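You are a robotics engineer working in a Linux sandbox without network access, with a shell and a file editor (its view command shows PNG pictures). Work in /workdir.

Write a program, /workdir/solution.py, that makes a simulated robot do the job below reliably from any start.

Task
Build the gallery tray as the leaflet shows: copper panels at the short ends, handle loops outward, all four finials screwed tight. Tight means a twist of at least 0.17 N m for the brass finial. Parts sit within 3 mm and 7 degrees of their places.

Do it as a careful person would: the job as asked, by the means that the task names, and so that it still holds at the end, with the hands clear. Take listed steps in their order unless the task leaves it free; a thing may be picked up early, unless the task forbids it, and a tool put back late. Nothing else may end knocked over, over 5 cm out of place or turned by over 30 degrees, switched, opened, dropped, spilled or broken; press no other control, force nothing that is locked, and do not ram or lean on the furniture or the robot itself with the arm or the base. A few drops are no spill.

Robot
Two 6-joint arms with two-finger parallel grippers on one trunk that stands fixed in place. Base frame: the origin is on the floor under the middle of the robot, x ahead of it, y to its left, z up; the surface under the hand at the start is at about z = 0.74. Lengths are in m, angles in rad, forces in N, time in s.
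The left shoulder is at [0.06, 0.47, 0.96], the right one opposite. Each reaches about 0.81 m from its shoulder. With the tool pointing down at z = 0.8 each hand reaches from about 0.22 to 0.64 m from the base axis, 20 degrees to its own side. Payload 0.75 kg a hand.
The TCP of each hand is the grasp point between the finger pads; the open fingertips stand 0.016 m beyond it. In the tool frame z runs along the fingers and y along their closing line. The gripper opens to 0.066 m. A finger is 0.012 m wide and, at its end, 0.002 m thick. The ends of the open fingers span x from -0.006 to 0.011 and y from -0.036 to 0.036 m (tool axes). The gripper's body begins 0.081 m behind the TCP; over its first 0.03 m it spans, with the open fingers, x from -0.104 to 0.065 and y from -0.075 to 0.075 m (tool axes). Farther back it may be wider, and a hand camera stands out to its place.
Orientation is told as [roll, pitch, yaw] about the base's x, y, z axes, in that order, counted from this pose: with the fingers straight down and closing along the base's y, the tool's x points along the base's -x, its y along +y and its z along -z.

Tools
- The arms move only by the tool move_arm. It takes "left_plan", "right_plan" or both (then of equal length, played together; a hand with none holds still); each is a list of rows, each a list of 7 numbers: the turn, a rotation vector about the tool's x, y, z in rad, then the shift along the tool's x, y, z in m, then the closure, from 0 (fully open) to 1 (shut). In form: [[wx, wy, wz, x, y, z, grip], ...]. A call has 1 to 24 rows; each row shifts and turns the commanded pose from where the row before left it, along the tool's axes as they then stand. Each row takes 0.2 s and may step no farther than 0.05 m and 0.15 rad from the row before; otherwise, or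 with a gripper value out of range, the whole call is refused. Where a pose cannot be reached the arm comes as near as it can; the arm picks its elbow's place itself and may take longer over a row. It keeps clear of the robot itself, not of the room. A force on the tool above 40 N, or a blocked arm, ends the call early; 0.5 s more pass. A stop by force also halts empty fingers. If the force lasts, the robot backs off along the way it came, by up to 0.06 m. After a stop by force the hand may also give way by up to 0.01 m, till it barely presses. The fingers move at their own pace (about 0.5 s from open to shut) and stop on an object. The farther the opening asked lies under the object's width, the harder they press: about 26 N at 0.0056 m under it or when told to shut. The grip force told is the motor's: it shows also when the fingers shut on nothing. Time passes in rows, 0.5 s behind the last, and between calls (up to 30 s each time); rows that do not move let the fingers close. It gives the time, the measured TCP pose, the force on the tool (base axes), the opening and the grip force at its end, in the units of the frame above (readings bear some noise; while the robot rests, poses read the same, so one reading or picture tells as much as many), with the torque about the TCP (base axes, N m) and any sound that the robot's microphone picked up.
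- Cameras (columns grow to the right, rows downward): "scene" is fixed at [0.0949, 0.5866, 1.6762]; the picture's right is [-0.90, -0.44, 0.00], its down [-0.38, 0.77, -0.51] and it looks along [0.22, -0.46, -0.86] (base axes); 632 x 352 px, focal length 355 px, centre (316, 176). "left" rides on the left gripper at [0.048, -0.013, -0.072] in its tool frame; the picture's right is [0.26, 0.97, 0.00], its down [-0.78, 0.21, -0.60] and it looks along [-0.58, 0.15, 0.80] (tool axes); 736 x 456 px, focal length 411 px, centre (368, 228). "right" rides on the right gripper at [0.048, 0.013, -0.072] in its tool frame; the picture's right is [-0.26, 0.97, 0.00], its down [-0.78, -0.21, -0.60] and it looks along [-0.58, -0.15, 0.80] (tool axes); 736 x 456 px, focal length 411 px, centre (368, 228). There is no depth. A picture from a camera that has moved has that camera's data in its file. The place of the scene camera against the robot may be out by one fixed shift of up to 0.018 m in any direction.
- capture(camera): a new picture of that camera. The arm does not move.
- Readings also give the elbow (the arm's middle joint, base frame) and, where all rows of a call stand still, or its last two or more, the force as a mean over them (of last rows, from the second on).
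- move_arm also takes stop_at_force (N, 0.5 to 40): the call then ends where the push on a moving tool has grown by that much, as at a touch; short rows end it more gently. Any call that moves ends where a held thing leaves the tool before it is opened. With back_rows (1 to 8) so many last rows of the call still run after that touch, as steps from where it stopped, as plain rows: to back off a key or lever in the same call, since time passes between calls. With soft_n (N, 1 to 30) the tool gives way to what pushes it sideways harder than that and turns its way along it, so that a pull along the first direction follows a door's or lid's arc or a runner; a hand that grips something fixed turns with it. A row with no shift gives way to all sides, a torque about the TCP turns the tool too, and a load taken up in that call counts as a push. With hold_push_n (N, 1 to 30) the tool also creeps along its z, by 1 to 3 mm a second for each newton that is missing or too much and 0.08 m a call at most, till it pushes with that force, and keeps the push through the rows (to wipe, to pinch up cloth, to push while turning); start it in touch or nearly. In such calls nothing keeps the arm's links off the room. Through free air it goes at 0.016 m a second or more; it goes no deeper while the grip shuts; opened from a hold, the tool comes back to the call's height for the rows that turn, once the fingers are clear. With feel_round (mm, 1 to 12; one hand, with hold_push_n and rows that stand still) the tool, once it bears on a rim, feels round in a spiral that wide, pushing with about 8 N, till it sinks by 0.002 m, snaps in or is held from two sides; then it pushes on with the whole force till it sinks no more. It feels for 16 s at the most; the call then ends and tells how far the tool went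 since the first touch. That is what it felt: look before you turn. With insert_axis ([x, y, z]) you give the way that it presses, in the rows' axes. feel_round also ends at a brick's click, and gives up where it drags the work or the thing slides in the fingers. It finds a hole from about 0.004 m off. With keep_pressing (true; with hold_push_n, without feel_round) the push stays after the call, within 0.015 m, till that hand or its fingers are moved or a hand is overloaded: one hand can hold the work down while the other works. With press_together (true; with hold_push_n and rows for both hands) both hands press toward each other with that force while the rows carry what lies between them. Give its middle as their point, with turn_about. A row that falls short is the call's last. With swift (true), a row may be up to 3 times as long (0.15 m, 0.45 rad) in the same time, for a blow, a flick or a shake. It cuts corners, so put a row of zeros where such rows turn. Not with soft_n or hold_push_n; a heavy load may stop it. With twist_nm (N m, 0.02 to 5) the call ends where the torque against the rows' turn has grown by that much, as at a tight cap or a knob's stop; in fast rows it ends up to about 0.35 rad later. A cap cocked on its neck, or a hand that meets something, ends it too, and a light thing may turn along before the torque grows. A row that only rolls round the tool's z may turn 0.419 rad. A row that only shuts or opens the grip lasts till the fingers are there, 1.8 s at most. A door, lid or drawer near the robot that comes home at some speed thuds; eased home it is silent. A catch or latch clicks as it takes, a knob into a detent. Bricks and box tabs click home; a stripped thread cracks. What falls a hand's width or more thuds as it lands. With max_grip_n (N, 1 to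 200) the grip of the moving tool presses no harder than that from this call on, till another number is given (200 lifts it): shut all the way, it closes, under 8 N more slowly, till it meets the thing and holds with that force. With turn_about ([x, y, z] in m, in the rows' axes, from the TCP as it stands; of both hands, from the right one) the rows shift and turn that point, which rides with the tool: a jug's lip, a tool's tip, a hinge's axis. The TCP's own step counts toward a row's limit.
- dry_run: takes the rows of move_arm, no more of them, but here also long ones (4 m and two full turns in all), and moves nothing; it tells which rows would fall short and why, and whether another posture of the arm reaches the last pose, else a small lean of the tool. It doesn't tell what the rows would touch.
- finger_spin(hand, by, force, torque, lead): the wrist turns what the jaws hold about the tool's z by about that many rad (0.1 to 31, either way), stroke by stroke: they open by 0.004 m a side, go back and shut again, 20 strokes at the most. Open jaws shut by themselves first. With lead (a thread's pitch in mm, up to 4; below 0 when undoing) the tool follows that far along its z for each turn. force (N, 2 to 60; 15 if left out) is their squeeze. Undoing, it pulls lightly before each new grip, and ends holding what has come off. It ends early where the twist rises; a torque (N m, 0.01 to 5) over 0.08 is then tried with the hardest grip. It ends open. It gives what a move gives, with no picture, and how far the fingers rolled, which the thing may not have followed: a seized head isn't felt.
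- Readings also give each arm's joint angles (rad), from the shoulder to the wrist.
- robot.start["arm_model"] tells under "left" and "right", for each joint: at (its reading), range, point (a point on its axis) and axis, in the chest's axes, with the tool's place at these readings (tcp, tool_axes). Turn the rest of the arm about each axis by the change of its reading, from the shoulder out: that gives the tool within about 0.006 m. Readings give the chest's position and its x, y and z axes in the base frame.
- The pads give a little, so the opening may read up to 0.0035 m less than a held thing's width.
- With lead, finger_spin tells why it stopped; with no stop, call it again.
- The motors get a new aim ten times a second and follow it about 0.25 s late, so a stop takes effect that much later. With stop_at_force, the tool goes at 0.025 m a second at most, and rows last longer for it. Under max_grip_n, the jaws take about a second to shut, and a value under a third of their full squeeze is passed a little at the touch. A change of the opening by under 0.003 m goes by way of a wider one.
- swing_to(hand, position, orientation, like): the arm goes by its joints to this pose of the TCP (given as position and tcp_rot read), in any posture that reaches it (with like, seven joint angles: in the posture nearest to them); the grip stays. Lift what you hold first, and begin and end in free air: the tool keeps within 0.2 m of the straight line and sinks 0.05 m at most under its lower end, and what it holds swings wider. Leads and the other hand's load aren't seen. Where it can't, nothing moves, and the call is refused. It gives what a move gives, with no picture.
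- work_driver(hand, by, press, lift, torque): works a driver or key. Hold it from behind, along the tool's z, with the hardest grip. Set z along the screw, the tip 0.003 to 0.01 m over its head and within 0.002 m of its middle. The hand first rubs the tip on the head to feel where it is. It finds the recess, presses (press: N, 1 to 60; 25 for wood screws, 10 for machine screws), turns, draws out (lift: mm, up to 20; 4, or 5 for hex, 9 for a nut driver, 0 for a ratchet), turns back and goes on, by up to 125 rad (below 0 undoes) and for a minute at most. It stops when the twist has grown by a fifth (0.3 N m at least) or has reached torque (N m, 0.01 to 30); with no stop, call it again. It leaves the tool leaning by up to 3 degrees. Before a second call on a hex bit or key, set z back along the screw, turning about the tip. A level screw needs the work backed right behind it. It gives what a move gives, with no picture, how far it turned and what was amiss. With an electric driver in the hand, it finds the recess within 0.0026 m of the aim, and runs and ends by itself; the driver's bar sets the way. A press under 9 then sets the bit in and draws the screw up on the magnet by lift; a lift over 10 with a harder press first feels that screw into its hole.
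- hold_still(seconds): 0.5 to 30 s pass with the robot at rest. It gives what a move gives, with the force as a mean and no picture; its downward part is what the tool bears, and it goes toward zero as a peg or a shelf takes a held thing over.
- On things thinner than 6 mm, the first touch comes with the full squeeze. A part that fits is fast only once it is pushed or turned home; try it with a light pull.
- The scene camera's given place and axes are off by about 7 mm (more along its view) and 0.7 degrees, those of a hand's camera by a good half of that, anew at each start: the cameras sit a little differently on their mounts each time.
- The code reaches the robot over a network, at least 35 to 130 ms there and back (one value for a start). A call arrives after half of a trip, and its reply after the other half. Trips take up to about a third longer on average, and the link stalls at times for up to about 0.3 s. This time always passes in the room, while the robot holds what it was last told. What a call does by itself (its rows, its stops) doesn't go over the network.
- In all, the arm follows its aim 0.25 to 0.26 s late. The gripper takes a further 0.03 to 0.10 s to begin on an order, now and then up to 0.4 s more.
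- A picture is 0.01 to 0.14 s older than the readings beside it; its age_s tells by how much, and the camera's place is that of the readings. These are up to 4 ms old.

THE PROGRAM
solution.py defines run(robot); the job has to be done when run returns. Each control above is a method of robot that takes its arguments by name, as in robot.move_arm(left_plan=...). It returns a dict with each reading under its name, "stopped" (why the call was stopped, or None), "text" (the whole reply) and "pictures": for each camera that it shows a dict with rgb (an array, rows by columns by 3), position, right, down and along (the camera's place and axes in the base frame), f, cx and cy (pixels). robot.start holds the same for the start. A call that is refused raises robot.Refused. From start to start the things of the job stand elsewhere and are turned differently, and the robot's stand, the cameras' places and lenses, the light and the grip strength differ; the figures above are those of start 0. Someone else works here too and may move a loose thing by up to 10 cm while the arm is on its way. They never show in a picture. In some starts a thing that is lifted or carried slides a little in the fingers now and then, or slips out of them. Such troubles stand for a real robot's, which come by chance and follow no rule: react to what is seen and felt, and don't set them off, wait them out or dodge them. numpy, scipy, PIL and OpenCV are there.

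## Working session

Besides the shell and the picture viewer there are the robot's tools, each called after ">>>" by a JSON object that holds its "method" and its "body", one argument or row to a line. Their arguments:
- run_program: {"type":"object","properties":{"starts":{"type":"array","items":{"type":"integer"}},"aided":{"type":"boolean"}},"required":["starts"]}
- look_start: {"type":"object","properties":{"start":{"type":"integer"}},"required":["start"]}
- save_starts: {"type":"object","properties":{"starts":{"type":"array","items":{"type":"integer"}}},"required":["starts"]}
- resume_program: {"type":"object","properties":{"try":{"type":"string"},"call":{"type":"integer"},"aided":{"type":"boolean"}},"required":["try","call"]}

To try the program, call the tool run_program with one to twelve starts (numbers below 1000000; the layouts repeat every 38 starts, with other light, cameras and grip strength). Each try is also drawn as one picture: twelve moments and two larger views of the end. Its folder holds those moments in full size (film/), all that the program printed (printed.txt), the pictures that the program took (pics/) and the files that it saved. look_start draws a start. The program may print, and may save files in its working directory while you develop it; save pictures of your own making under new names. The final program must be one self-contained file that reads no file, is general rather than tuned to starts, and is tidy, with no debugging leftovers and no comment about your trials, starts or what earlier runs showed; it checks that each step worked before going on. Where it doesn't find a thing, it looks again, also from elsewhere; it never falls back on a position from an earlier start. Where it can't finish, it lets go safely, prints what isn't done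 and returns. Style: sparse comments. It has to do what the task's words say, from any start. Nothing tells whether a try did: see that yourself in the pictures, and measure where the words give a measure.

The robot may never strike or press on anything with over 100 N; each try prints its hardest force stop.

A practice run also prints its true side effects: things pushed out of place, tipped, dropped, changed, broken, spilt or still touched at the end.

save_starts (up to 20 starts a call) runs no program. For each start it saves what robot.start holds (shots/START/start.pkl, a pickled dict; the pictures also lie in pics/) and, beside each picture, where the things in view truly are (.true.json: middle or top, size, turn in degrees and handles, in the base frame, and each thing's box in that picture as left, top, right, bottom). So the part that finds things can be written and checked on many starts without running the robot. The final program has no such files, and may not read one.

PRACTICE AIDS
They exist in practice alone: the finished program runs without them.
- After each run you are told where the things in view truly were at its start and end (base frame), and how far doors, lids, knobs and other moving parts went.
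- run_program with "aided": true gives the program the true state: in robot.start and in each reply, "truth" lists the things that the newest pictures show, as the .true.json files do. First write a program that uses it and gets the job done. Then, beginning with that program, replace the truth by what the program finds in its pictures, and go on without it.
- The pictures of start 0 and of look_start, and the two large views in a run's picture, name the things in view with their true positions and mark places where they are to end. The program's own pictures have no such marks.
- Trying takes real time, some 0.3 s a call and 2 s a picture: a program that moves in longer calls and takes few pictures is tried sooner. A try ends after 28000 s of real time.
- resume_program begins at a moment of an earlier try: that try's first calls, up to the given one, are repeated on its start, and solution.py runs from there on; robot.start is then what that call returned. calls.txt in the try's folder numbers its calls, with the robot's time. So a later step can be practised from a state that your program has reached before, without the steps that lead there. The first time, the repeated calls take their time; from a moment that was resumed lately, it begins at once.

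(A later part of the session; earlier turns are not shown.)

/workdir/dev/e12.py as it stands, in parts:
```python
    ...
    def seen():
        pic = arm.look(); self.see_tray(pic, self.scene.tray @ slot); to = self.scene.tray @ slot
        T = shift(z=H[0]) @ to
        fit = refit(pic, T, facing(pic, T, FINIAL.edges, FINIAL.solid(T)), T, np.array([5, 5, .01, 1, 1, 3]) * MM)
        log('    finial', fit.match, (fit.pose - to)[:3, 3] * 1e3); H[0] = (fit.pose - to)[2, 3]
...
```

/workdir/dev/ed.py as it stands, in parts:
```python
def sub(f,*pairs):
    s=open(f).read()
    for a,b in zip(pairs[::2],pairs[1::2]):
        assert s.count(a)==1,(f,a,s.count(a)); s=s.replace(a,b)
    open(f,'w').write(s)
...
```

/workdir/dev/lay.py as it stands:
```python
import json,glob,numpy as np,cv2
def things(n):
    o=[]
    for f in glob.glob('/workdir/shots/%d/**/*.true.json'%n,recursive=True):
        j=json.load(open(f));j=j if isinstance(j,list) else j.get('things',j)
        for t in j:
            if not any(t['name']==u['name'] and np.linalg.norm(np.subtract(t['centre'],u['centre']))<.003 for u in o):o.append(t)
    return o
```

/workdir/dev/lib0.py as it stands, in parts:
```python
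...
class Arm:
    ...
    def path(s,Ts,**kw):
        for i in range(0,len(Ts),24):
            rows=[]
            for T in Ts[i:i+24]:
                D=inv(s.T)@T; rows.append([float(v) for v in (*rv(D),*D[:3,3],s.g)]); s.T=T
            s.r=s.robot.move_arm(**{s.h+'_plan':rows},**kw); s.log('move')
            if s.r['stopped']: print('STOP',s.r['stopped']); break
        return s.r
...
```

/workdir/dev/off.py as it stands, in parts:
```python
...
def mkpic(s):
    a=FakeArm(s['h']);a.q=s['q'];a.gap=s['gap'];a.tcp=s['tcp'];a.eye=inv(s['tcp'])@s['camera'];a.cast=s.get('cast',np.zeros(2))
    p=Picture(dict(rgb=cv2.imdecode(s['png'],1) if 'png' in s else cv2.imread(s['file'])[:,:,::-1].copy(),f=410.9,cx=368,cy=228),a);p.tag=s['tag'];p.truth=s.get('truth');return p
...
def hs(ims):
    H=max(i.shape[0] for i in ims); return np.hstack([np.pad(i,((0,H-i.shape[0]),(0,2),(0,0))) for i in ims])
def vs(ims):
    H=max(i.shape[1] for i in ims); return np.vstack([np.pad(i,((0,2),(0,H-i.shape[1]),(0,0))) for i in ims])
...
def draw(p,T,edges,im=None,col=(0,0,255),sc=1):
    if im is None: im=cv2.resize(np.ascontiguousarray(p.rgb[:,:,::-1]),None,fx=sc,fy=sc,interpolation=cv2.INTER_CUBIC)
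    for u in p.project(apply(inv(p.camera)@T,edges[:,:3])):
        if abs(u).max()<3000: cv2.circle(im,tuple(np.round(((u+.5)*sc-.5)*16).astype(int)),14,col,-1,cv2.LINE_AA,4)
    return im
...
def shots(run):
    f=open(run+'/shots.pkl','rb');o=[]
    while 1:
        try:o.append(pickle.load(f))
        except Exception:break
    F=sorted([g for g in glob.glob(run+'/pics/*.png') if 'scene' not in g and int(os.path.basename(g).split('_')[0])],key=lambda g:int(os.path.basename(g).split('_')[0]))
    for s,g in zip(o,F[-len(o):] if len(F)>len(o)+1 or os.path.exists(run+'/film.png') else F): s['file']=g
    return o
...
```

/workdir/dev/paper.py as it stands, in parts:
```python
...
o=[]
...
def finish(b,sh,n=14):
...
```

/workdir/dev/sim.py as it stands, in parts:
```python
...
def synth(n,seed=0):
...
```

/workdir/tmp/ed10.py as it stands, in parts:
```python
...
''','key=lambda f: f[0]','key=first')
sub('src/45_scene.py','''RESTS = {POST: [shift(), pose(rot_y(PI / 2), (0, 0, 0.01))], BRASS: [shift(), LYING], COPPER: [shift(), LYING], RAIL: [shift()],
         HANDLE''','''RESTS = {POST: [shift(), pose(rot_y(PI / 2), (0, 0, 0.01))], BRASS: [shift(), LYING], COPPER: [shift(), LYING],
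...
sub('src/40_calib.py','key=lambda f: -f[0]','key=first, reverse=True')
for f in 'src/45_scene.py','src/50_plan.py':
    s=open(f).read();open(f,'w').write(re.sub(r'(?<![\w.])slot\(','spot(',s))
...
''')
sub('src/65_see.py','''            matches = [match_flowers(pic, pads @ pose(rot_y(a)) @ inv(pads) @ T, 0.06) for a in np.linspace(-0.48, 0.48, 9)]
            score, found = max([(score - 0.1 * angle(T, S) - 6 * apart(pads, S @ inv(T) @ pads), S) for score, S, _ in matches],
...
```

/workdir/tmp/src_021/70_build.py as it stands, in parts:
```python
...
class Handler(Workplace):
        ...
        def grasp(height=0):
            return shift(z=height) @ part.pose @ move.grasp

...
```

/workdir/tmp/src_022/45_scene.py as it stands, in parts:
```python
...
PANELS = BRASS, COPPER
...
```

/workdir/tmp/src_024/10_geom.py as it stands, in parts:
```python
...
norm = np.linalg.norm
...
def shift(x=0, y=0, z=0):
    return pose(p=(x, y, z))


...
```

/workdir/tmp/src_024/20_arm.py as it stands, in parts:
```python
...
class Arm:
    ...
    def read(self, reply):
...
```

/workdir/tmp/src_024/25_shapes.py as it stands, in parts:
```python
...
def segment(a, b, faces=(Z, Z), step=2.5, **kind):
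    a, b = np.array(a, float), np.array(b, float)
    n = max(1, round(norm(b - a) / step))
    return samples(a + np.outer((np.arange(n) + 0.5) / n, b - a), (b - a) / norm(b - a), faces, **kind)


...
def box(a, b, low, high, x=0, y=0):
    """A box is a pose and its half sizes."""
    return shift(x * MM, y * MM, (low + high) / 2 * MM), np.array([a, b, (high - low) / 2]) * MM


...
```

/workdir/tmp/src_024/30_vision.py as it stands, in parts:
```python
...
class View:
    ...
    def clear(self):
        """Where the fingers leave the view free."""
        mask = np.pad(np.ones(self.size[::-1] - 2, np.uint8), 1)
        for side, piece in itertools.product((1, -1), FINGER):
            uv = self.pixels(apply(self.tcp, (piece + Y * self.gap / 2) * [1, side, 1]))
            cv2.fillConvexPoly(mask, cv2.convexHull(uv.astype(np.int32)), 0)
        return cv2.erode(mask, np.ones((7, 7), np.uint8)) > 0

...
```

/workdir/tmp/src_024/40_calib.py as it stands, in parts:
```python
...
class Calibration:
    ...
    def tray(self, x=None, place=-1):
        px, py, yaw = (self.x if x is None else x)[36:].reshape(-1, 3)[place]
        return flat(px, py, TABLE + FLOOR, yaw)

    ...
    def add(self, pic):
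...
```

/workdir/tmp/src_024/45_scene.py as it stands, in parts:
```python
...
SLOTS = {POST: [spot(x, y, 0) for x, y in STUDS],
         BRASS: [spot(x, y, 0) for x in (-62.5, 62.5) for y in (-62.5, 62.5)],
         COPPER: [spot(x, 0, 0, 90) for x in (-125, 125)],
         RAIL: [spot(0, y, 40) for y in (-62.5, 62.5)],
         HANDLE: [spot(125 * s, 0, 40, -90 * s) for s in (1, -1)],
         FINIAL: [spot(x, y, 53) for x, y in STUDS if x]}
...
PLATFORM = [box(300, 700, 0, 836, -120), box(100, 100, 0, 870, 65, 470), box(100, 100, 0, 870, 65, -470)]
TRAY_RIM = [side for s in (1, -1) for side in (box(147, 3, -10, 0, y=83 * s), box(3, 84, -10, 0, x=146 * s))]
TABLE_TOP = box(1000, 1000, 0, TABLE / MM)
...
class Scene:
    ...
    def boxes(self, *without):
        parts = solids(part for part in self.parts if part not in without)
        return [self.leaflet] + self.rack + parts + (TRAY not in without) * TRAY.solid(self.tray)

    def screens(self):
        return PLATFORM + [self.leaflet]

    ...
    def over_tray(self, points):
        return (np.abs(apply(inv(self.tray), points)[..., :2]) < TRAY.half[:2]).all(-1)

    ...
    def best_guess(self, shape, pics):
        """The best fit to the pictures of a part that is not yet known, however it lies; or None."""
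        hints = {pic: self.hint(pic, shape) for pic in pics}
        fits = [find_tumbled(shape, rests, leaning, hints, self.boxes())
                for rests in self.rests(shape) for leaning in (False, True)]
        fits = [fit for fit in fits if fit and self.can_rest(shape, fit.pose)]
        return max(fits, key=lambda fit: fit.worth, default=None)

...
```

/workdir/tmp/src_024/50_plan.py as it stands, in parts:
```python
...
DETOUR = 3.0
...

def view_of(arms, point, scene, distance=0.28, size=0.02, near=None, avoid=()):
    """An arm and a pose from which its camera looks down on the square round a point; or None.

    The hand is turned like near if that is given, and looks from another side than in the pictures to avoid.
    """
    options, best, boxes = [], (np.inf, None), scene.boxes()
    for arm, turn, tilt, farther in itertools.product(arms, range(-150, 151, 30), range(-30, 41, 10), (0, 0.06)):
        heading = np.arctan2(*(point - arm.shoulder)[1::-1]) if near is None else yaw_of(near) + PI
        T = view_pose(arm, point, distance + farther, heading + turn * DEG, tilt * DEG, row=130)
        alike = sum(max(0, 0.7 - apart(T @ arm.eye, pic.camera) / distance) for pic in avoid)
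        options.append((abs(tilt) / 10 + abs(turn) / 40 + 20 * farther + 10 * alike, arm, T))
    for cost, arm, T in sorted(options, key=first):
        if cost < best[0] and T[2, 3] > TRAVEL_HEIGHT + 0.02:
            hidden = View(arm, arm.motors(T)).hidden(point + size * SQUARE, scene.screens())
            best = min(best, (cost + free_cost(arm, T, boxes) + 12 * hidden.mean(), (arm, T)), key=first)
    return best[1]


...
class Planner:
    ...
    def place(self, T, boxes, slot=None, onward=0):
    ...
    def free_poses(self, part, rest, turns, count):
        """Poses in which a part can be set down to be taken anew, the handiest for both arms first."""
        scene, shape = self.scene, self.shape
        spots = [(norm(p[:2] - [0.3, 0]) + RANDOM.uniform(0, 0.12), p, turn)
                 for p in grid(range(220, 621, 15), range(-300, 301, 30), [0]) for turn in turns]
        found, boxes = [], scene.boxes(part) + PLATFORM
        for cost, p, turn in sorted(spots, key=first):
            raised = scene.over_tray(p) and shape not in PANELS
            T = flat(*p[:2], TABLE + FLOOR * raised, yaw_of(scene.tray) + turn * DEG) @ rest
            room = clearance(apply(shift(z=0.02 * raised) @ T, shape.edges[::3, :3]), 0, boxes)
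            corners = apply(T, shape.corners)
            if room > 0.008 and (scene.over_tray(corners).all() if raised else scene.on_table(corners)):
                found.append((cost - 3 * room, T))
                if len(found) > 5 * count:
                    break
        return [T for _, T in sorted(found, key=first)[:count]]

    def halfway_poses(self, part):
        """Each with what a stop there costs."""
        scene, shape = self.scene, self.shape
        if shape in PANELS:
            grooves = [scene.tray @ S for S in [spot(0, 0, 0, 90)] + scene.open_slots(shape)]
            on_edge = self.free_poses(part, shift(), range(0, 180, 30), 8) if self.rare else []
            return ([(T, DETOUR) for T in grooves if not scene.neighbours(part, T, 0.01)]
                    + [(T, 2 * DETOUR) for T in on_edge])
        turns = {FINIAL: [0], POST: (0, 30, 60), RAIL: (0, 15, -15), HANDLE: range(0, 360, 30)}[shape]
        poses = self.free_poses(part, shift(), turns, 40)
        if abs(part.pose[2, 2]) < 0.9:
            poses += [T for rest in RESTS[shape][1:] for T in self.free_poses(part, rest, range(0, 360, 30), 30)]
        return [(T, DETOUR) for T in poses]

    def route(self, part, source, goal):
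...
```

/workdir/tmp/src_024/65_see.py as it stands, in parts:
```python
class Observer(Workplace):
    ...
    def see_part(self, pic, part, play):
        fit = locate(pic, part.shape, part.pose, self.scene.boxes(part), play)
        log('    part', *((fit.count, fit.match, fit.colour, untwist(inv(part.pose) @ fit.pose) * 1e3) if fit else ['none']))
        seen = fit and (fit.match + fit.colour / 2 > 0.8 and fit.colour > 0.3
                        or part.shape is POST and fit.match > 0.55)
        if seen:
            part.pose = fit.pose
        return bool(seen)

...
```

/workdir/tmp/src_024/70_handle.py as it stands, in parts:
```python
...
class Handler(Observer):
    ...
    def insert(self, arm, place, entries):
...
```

View /workdir/tmp/a.png

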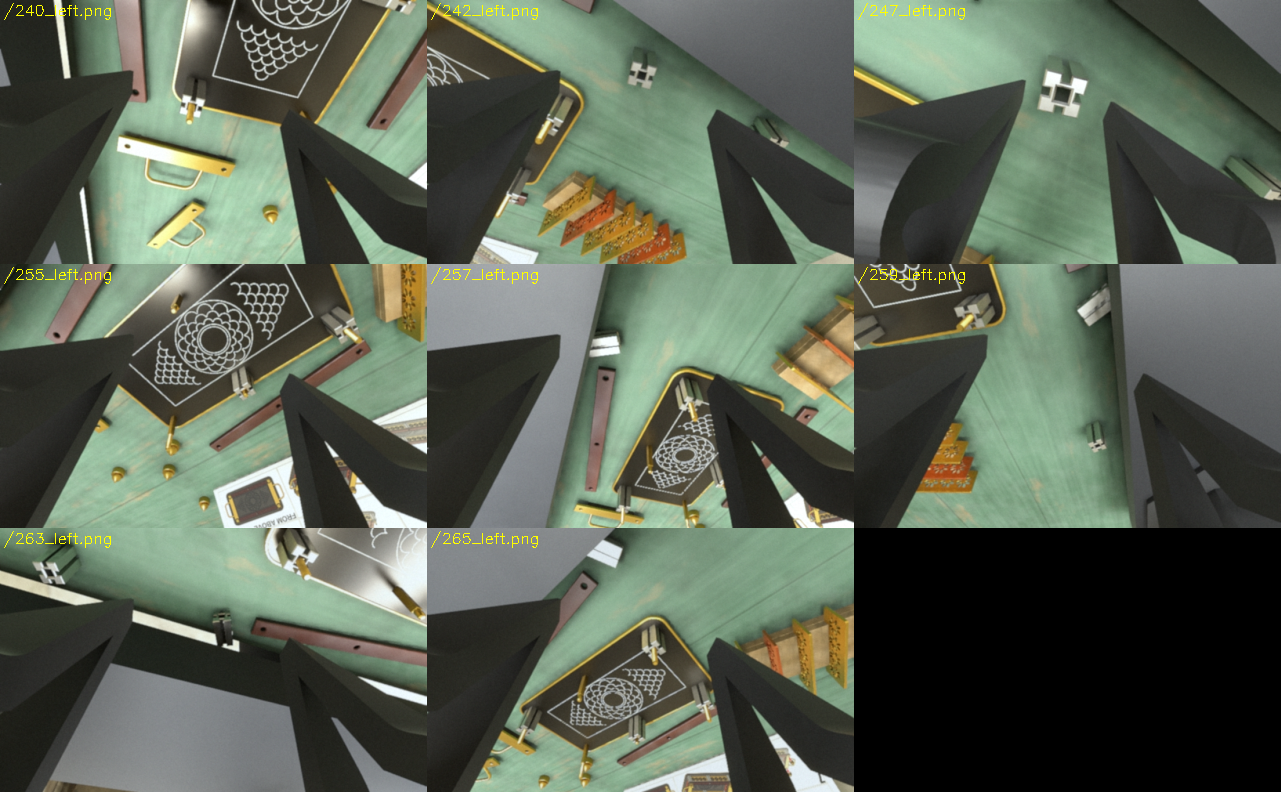

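```bash
cd /workdir && export OMP_NUM_THREADS=1; cat > tmp/g9.py <<'E'
exec(open('dev/off.py').read())
C=[]
for run in sorted(glob.glob('runs/023_*')):
    for k,s in enumerate(shots(run)):
        if k>20 and s['gap']>.06: C.append((s['camera'][0,2]+.5*s['camera'][0,3],run,k,s))
C.sort(key=first);ims=[];seen=set()
for c,run,k,s in C:
    if run in seen: continue
    seen.add(run);p=mkpic(s);im=None
    for z,col in (836,(0,0,255)),(816,(0,255,0)),(796,(255,0,0)),(776,(255,255,0)),(740,(0,255,255)): im=draw(p,shift(),segment((180,-700,z),(180,700,z),step=12),im,col)
    ims.append(cv2.resize(im,None,fx=.85,fy=.85))
    if len(ims)==4: break
cv2.imwrite('tmp/a.png',vs([hs(ims[:2]),hs(ims[2:])]))
E
python3 tmp/g9.py; cat dev/sim.py | head -30; cat tmp/p2.py
```

```text
exec(open('dev/off.py').read());exec(open('dev/lay.py').read())
START=pickle.load(open('runs/015_start0/calls.pkl','rb'))
NM={'grooved post':POST,'brass panel':BRASS,'copper panel':COPPER,'wooden rail':RAIL,'loop handle':HANDLE,'brass finial':FINIAL}
def synth(n,seed=0):
    rng=np.random.default_rng(n+100*seed);R=FakeRobot(START);arms=[Arm(R,'left'),Arm(R,'right')]
    for a in arms: a.calibrate(np.r_[rng.normal(size=6)*[.01,.004,.006,.04,.03,.035],np.zeros(12)])
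    T=things(n);t=T[[t['name'] for t in T].index('oblong tray')];sc=Scene(flat(*t['centre'][:2],.75,wrap(t['yaw']*DEG-PI/2,PI)+PI/2))
    for t in T:
        sh=NM.get(t['name'])
        if sh: P=flat(*t['centre'][:2],.752 if sh in PANELS else .74,(t['yaw']-90*(sh is HANDLE))*DEG)@shift(*-sh.middle[:2]);sc.parts.append(Part(sh,P))
    sc.find_rack();far=max(apply(p.pose,p.shape.corners)[:,0].max() for p in sc.parts if p.shape is RAIL)
    sc.leaflet=leaflet_box(flat(max(far+.03,.66),sc.tray[1,3]-.08*(n in(8,36)),TABLE,0))
    for sh in SLOTS:
        while sc.missing(sh):
            s=1 if sh is POST else -1;P=flat(rng.uniform(.28,.66),sc.tray[1,3]+s*rng.uniform(.19,.5),.74,rng.uniform(0,6.3))@shift(*-sh.middle[:2])
            if clearance(apply(P,sh.edges[:,:3]),0,sc.boxes())>.015: sc.parts.append(Part(sh,P))
    sc.footing=np.vstack([sc.footing]+[apply(p.pose,p.shape.corners) for p in sc.parts])
    b=Builder.__new__(Builder);b.arms,b.scene=arms,sc;return b
def brief(m):
    at=' @%d,%d'%tuple(m.part.middle[:2]*1e3)
    if m.cost==np.inf: return 'NONE '+m.part.shape.name+at
    if isinstance(m,Slide): return '%s %.1f slide %s %s'%(m.part.shape.name[:4],m.cost,m.arm.name[0],(m.step[:2]*1e3).astype(int))+at
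    g=m.grasp
    return '%s%s %.1f %s t%d%s'%(m.part.shape.name[:4],'>'*(m.slot is None),m.cost,m.arm.name[0],g.tilt,'' if g in GRASPS[m.part.shape] else ' x%d w%d/%d'%(g.x,g.width*1e3,g.opening*1e3))+at*bool(m.cost>9)
exec(open('dev/paper.py').read())
for n in map(int,sys.argv[1:]):
    b=synth(n,int(os.environ.get('SEED',0)));sc=b.scene;o.clear();t=time.time();t0=(sc.tray[:2,3]*1e3).astype(int)
    for sh in SLOTS: finish(b,sh)
    print(n,t0,'; '.join(o),round(time.time()-t),flush=True)
```

View /workdir/tmp/a.png

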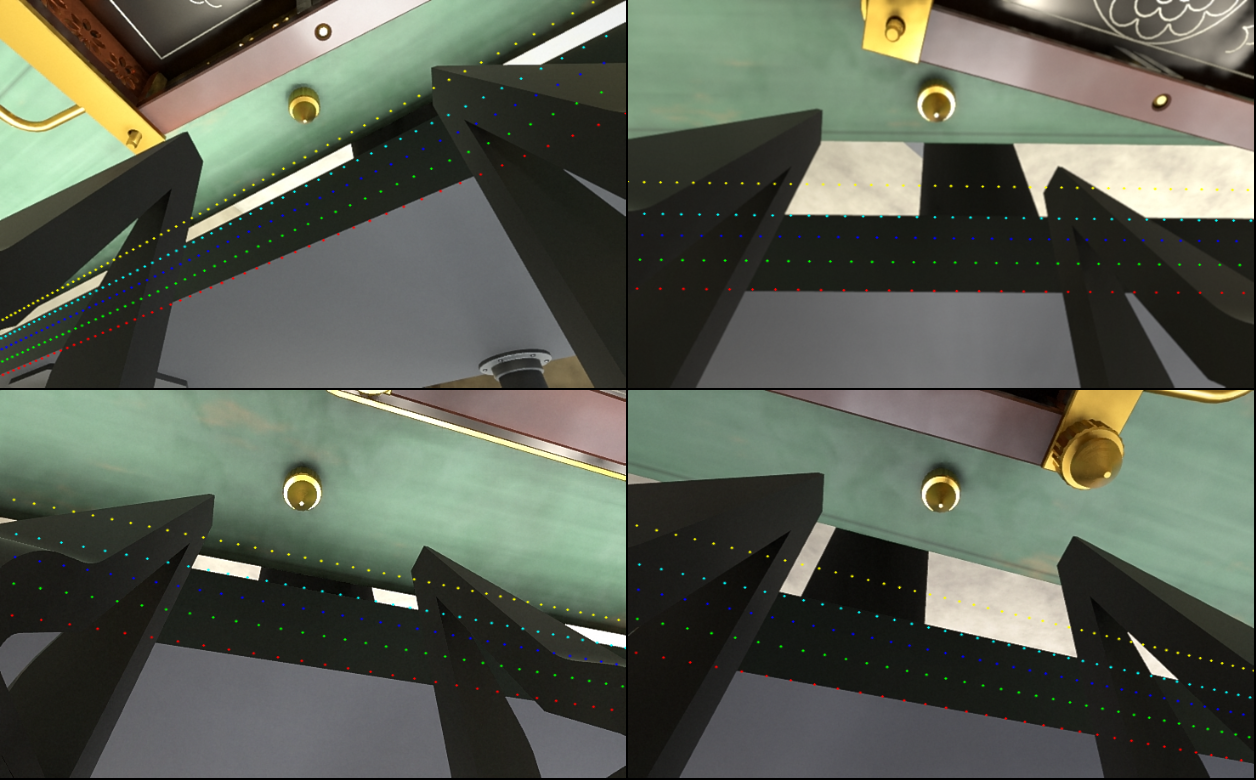

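```bash
cd /workdir && export OMP_NUM_THREADS=1; python3 - <<'E'
import sys;sys.path.insert(0,'dev')
from ed import *
sub('src/45_scene.py','''TRAY_RIM =''','''PLATFORM_LIP = box(300, 700, 776, 836, -120)
TRAY_RIM =''','return PLATFORM + [self.leaflet]','return PLATFORM[1:] + [PLATFORM_LIP, self.leaflet]',
'leaning, hints, self.boxes())','leaning, hints, self.boxes() + [PLATFORM_LIP])')
sub('src/65_see.py','self.scene.boxes(part), play)','self.scene.boxes(part) + [PLATFORM_LIP], play)')
sub('src/50_plan.py','''        return [(T, DETOUR) for T in poses]
''','''        return [(T, DETOUR + edge_risk(T)) for T in poses]
''','[(T, 2 * DETOUR) for T in on_edge]','[(T, 2 * DETOUR + edge_risk(T)) for T in on_edge]','''def view_of(''','''def edge_risk(T):
    """The cost of setting a part down near the table's rear edge."""
    return 40 * max(0, 0.31 - T[0, 3])


def view_of(''','norm(p[:2] - [0.3, 0])','norm(p[:2] - [0.33, 0])')
E
cat > tmp/p3.py <<'E'
exec(open('dev/paper.py').read())
def log_move(b,m):
    if isinstance(m,Move) and m.slot is None and m.part.shape not in PANELS: o.append('%s %.1f t%d %s%s'%(m.part.shape.name[:1],m.cost,m.grasp.tilt,(m.place()[:2,3]*1e3).astype(int),'T'*bool(b.scene.over_tray(m.place()[:3,3]))))
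for n in eval(sys.argv[1]):
    b=synth(n);sc=b.scene;o.clear()
    for sh in SLOTS: finish(b,sh)
    print(n,(sc.tray[:2,3]*1e3).astype(int),'; '.join(o),flush=True)
E
(timeout 550 python3 tmp/p3.py "range(0,38,4)" & timeout 550 python3 tmp/p3.py "range(1,38,4)"; wait) | cut -c1-230
```

```text
1 [395 -42] p 3.8 t10 [340 -30]; p 4.9 t30 [415 -59]T; pull [-59   1]; pull [ 1 59]; f 5.1 t15 [400  30]T; f 5.2 t0 [370   0]T
0 [376  51] p 4.2 t0 [325   0]; h 3.6 t0 [310   0]; pull [-59  -3]; f 4.7 t0 [355   0]T; f 4.7 t15 [384  29]T
5 [423   0] p 3.7 t0 [355   0]; p 4.1 t-10 [355  60]; pull [-59  -2]; h 6.4 t-10 [415  29]T; f 4.1 t15 [310   0]; f 4.2 t15 [310   0]
4 [390  40] h 3.8 t-10 [310   0]; pull [-60   0]; pull [  0 -60]; f 4.8 t15 [400  30]T; f 5.6 t30 [400  30]T
8 [400  50] pull [30  0]; h 5.1 t0 [265  30]; f 4.8 t0 [295   0]; f 4.8 t0 [295   0]
9 [393  16] p 3.6 t-10 [340   0]T; pull [29 -2]; h 5.8 t0 [265  30]; f 4.7 t15 [399  30]T; f 5.0 t0 [370   0]T
13 [420   0] p 3.9 t20 [385 -60]T; h 5.4 t0 [295  30]; f 4.0 t0 [310   0]; f 4.1 t0 [310   0]
12 [394 -53] p 3.5 t0 [325   0]; p 4.2 t0 [384  29]T; p 3.6 t0 [325   0]; h 3.4 t0 [310   0]; pull [-44  -1]; f 5.4 t15 [385   0]T; f 5.1 t0 [370   0]T
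17 [385  46] h 5.5 t10 [ 310 -120]; pull [  0 -60]; f 5.0 t15 [370  30]T; f 4.9 t15 [385  30]T
16 [400 -66] p 3.5 t0 [340   0]T; f 5.8 t0 [295 -30]; f 4.8 t15 [295 -30]
21 [414  15] h 3.5 t0 [310   0]; pull [-29  -1]; f 5.1 t-15 [295 -30]; f 4.2 t15 [310   0]
20 [410   9] p 3.9 t10 [355 -30]T; h 5.1 t0 [280   0]; f 4.7 t0 [295   0]; f 4.8 t0 [295   0]
25 [405  43] p 5.4 t0 [310   0]; pull [-29   1]; pull [  0 -14]; h 3.7 t0 [325   0]; pull [-59   2]; f 5.7 t15 [415  30]T; f 5.4 t15 [415  30]T
24 [400 -23] p 5.1 t38 [370 -90]T; pull [29 -1]; h 5.4 t0 [265  30]; f 4.8 t0 [295  30]; f 4.7 t0 [295   0]
29 [416  28] h 4.3 t0 [310 -90]; pull [ -1 -74]; f 4.2 t0 [310   0]; f 4.3 t0 [310   0]
28 [406  10] p 3.9 t10 [340 -29]T; h 5.4 t-10 [280 -30]; f 4.9 t0 [295   0]; f 4.7 t15 [295   0]
33 [359 -48] p 3.6 t0 [340   0]T; p 3.7 t10 [340 -29]T; f 4.7 t0 [340   0]T; f 4.8 t15 [355   0]T
32 [384  34] p 3.5 t0 [355   0]T; h 7.4 t0 [250 -90]; f 5.4 t30 [385  30]T; f 4.7 t15 [385  30]T
37 [389  49] p 5.0 t20 [415   0]T; h 3.6 t-10 [340 -30]; pull [-89  -1]; f 5.0 t0 [369   0]T; f 4.8 t15 [399  29]T
36 [386  34] h 7.1 t-10 [265 -60]; f 5.0 t0 [369   0]T; f 4.9 t15 [384  29]T
```

>>> {"method": "save_starts", "body": {
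  "starts": [224]
}}

```text
shots/224: start.pkl, pics/000_scene.true.json, pics/000_right.true.json, pics/000_left.true.json
```

```bash
cd /workdir; ls; cmp solution.py tmp/final_024.py && echo same; diff -r tmp/src_024 src; wc -l src/*.py solution.py
```

```text
__pycache__
dev
pics
runs
shots
solution.py
src
start0
tmp
same
diff -r tmp/src_024/45_scene.py src/45_scene.py
20a21
> PLATFORM_LIP = box(300, 700, 776, 836, -120)
96c97
<         return PLATFORM + [self.leaflet]
---
>         return PLATFORM[1:] + [PLATFORM_LIP, self.leaflet]
200c201
<         fits = [find_tumbled(shape, rests, leaning, hints, self.boxes())
---
>         fits = [find_tumbled(shape, rests, leaning, hints, self.boxes() + [PLATFORM_LIP])
diff -r tmp/src_024/50_plan.py src/50_plan.py
89a90,94
> def edge_risk(T):
>     """The cost of setting a part down near the table's rear edge."""
>     return 40 * max(0, 0.31 - T[0, 3])
> 
> 
175c180
<         spots = [(norm(p[:2] - [0.3, 0]) + RANDOM.uniform(0, 0.12), p, turn)
---
>         spots = [(norm(p[:2] - [0.33, 0]) + RANDOM.uniform(0, 0.12), p, turn)
196c201
<                     + [(T, 2 * DETOUR) for T in on_edge])
---
>                     + [(T, 2 * DETOUR + edge_risk(T)) for T in on_edge])
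201c206
<         return [(T, DETOUR) for T in poses]
---
>         return [(T, DETOUR + edge_risk(T)) for T in poses]
diff -r tmp/src_024/65_see.py src/65_see.py
51c51
<         fit = locate(pic, part.shape, part.pose, self.scene.boxes(part), play)
---
>         fit = locate(pic, part.shape, part.pose, self.scene.boxes(part) + [PLATFORM_LIP], play)
   146 src/10_geom.py
   206 src/20_arm.py
   178 src/25_shapes.py
   397 src/30_vision.py
   126 src/40_calib.py
   222 src/45_scene.py
   289 src/50_plan.py
   110 src/60_job.py
   122 src/65_see.py
   338 src/70_handle.py
   146 src/80_build.py
  2239 solution.py
  4519 total
```

```bash
cd /workdir; cat dev/hooks.py dev/e17.py; cat dev/final.py; cat tmp/lg.sh; ls runs | tail -30; df -h . | tail -1
```

```text
# ---- dev hooks
import pickle, os, time, sys, re
np.set_printoptions(precision=1, suppress=True, linewidth=200)
_LOGF = open('log.txt', 'a', buffering=1)
CALLS = []; NOW = [0, 0]
def log(*a): print('[%d %ds p%d]' % (len(CALLS), NOW[0], NOW[1] - 1), *[('%.3g' % v if isinstance(v, (float, np.floating)) else v) for v in a], file=_LOGF)
class Rec:
    def __init__(s, robot):
        s._r = robot; s.start = robot.start; s.Refused = robot.Refused; s.f = open('calls.pkl', 'wb'); s.n = 0
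        pickle.dump(robot.start, s.f)
    def __getattr__(s, k):
        def f(**kw):
            try: r = getattr(s._r, k)(**kw)
            except s.Refused as e:
                pickle.dump((k, kw, str(e)), s.f); s.f.flush(); log('REFUSED', k, e); raise
            c = dict(r); c['pictures'] = {n: {a: b for a, b in p.items() if a != 'rgb'} for n, p in r['pictures'].items()}
            CALLS.append(k); pickle.dump((k, kw, c), s.f); s.f.flush(); NOW[0] = r.get('time') or NOW[0]
            if r.get('truth'): s.truth = r['truth']
            ex = {a: b for a, b in c.items() if not a.startswith(('left_', 'right_', 'chest', 'left joints', 'right joints')) and a not in ('pictures', 'truth', 'text', 'time', 'taken', 'stops so far') and b}
            if ex: log('  reply', k, ex)
            return r
        return f
_SHOTF = open('shots.pkl', 'wb'); _look = Arm.look
def _shot(arm):
    p = _look(arm); NOW[1] += 1
    pickle.dump(dict(tag=sys._getframe(1).f_code.co_name, h=arm.name, call=len(CALLS), camera=p.camera, tcp=p.tcp, gap=p.gap, q=p.q, hold=arm.hold, held=arm.part and arm.part.shape.name, truth=arm.robot.__dict__.get('truth'),
                     scene=JOB and JOB[0].scene and (JOB[0].scene.tray, [(q.shape.name, q.pose, q.slot is not None) for q in JOB[0].scene.parts if q is not arm.part])), _SHOTF); _SHOTF.flush(); return p
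Arm.look = _shot
JOB = []; _init = Workplace.__init__
def _init2(self, robot): JOB.append(self); _init(self, Rec(robot))
Workplace.__init__ = _init2
def save_state(b):
    sc=b.scene
    pickle.dump(dict(tray=sc.tray,leaflet=sc.leaflet,rack=sc.rack,leads=sc.leads,held=[a.part is not None for a in b.arms],footing=sc.footing,x=b.calx,mounts=[a.mount for a in b.arms],busy=b.arms.index(b.busy),
        parts=[(p.shape.name,p.pose,None if p.slot is None else [S is p.slot for S in SLOTS[p.shape]].index(True)) for p in sc.parts]),open('state_%d.pkl'%len(CALLS),'wb'))
def load_state(b,f):
    d=pickle.load(open(f,'rb'));sc=b.scene=Scene(d['tray']);sc.leaflet,sc.rack,sc.footing,b.calx=d['leaflet'],d['rack'],d['footing'],d['x'];SH={s.name:s for s in SLOTS}
    for i,a in enumerate(b.arms): a.mount=d['mounts'][i];a.calibrate(d['x'][18*i:18*i+18]);a.get_in_step()
    b.busy=b.arms[d['busy']];sc.leads=d.get('leads',[]) or [d['last']]*(d.get('last') is not None)
    for n,T,k in d['parts']: sc.parts.append(Part(SH[n],T));sc.parts[-1].slot=None if k is None else SLOTS[SH[n]][k]
def log_move(b,m):
    if m.cost==np.inf: log('NOMOVE',m.part.shape.name,m.part.middle*1e3)
    elif isinstance(m,Slide): log('MOVE',m.part.shape.name,m.cost,m.arm.name,m.part.middle*1e3,'SLIDE',(m.part.pose@m.touch)[:3,2]*10,m.touch[:3,3]*1e3,m.step*1e3)
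    else: g=m.grasp;log('MOVE',m.part.shape.name,m.cost,m.arm.name,m.part.middle*1e3,m.place()[:3,3]*1e3,'t%d x%d w%d/%d'%(g.tilt,g.x,g.width*1e3,g.opening*1e3),'EDGE' if g.edgewise else 'RELAY'*(m.slot is None))
START=int(os.getcwd().split('start')[-1].split('_')[0]) if 'start' in os.getcwd() else 0
def resume(robot, run, call):
    first = pickle.load(open('/workdir/runs/%s/calls.pkl' % run, 'rb'))
    robot.start = {**first, **robot.start, 'pictures': first['pictures'], 'arm_model': first['arm_model']}
    b = Builder(robot); load_state(b, '/workdir/runs/%s/state_%d.pkl' % (run, call)); return b

DROP = [None]; _send = Arm.send
def _send2(arm, aims):
    if DROP[0] is None or not arm.part: return _send(arm, aims)
    P = np.array([arm.aim[:3, 3]] + [T[:3, 3] for T in aims]); s = np.cumsum(norm(np.diff(P, axis=0), axis=1))
    if s[-1] < DROP[0]: DROP[0] -= s[-1]; return _send(arm, aims)
    k = int((s >= DROP[0]).argmax()); DROP[0] = None; rows = []
    for i, T in enumerate(aims[:k + 2]):
        rows.append([*untwist(inv(arm.aim) @ T).tolist(), 1.0 if i < k else float(1 - (arm.gap + 0.005) / OPEN)]); arm.aim = T
    arm.robot.move_arm(**{arm.name + '_plan': rows[:24]}); arm.read(arm.robot.move_arm(**{arm.name + '_plan': [[0] * 6 + [1]]}))
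    log('DEVDROP', arm.part.shape.name, arm.tcp[:3, 3] * 1e3)
    arm.lose_step(); arm.trim = np.zeros(6); raise Failed('dev drop')
Arm.send = _send2
def mem():
    import resource; return int(resource.getrusage(resource.RUSAGE_SELF).ru_maxrss / 1024), int(time.process_time())

def emulate_drops(b):
    rng = np.random.default_rng(START); _take = b.take; left = [7]
    def take(m):
        DROP[0] = None; _take(m)
        if left[0] and m.part.slot is None and not m.grasp.edgewise and rng.random() < (0.45 if m.part.shape in PANELS else 0.2):
            left[0] -= 1; DROP[0] = rng.uniform(0.09, 0.3)
    b.take = take
_run = run; _init3 = Builder.__init__
def _init4(b, robot):
    _init3(b, robot)
    if 1000 <= START < 2000: emulate_drops(b)
Builder.__init__ = _init4
def run(robot):
    import traceback
    try: _run(robot)
    except Exception: log('CRASH', traceback.format_exc())
    b = JOB[0]
    log('END', {s.name: len(b.scene.open_slots(s)) for s in SLOTS if b.scene.open_slots(s)}, sum(p.tight for p in b.scene.parts), mem())
import glob,re,ast
s=''.join(open(f).read() for f in sorted(glob.glob('/workdir/src/*.py')))
s=s.replace("""            except Failed as trouble:
                log('    SCREW TROUBLE', trouble)""","            except Failed:")
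L=[l for l in s.split('\n') if not re.match(r'\s*(log|log_move|save_state)\(',l) and '# DEV' not in l]
s='\n'.join(L);T=ast.parse(s);open('/workdir/tmp/final.py','w').write(s)
import builtins,collections
names=collections.Counter(re.findall(r'[A-Za-z_]\w*',s))
defs={n.name for n in ast.walk(T) if isinstance(n,(ast.FunctionDef,ast.ClassDef))}|{n.id for n in ast.walk(T) if isinstance(n,ast.Name) and isinstance(n.ctx,ast.Store)}|{n.arg for n in ast.walk(T) if isinstance(n,ast.arg)}|{(a.asname or a.name) for n in ast.walk(T) if isinstance(n,(ast.Import,ast.ImportFrom)) for a in n.names}|{n.name for n in ast.walk(T) if isinstance(n,ast.ExceptHandler)}
attrs={n.attr for n in ast.walk(T) if isinstance(n,ast.Attribute) and isinstance(n.ctx,ast.Store)}-{n.attr for n in ast.walk(T) if isinstance(n,ast.Attribute) and isinstance(n.ctx,ast.Load)}
print(len(L),'lines; used once:',[d for d in defs if d and names[d]<2],'unread attrs',attrs,'undefined',{n.id for n in ast.walk(T) if isinstance(n,ast.Name)}-defs-set(dir(builtins)))
for f in ast.walk(T):
    if isinstance(f,ast.FunctionDef):
        st={n.id for n in ast.walk(f) if isinstance(n,ast.Name) and isinstance(n.ctx,ast.Store)}|{a.arg for a in f.args.args};ld={n.id for n in ast.walk(f) if isinstance(n,ast.Name) and isinstance(n.ctx,ast.Load)}
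        if st-ld-{'_','self'}: print('unused in',f.name,st-ld-{'_','self'})
#!/bin/bash
# lg.sh RUN from to
awk -v a=$2 -v b=$3 '{n=substr($1,2)+0; if ($1 ~ /^\[/ && n>=a && n<=b) print}' /workdir/runs/$1/log.txt | grep -v -E "${4:-ease}" | sed -E 's/ +/ /g; s/\[ /[/g; s/ \]/]/g; s/([0-9])\.([] ])/\1\2/g' | cut -c1-${W:-200}
022_start119
022_start122
022_start128
022_start136
022_start139
022_start150
023_start1038
023_start1052
023_start1054
023_start1066
023_start152
023_start156
023_start159
023_start162
023_start163
023_start168
023_start169
023_start175
024_start199
024_start202
024_start208
024_start214
024_start217
024_start219
024_start220
024_start222
024_start223
024_start224
024_start225
024_start227
/dev/vda        252G  9.0G   73G  12% /
```

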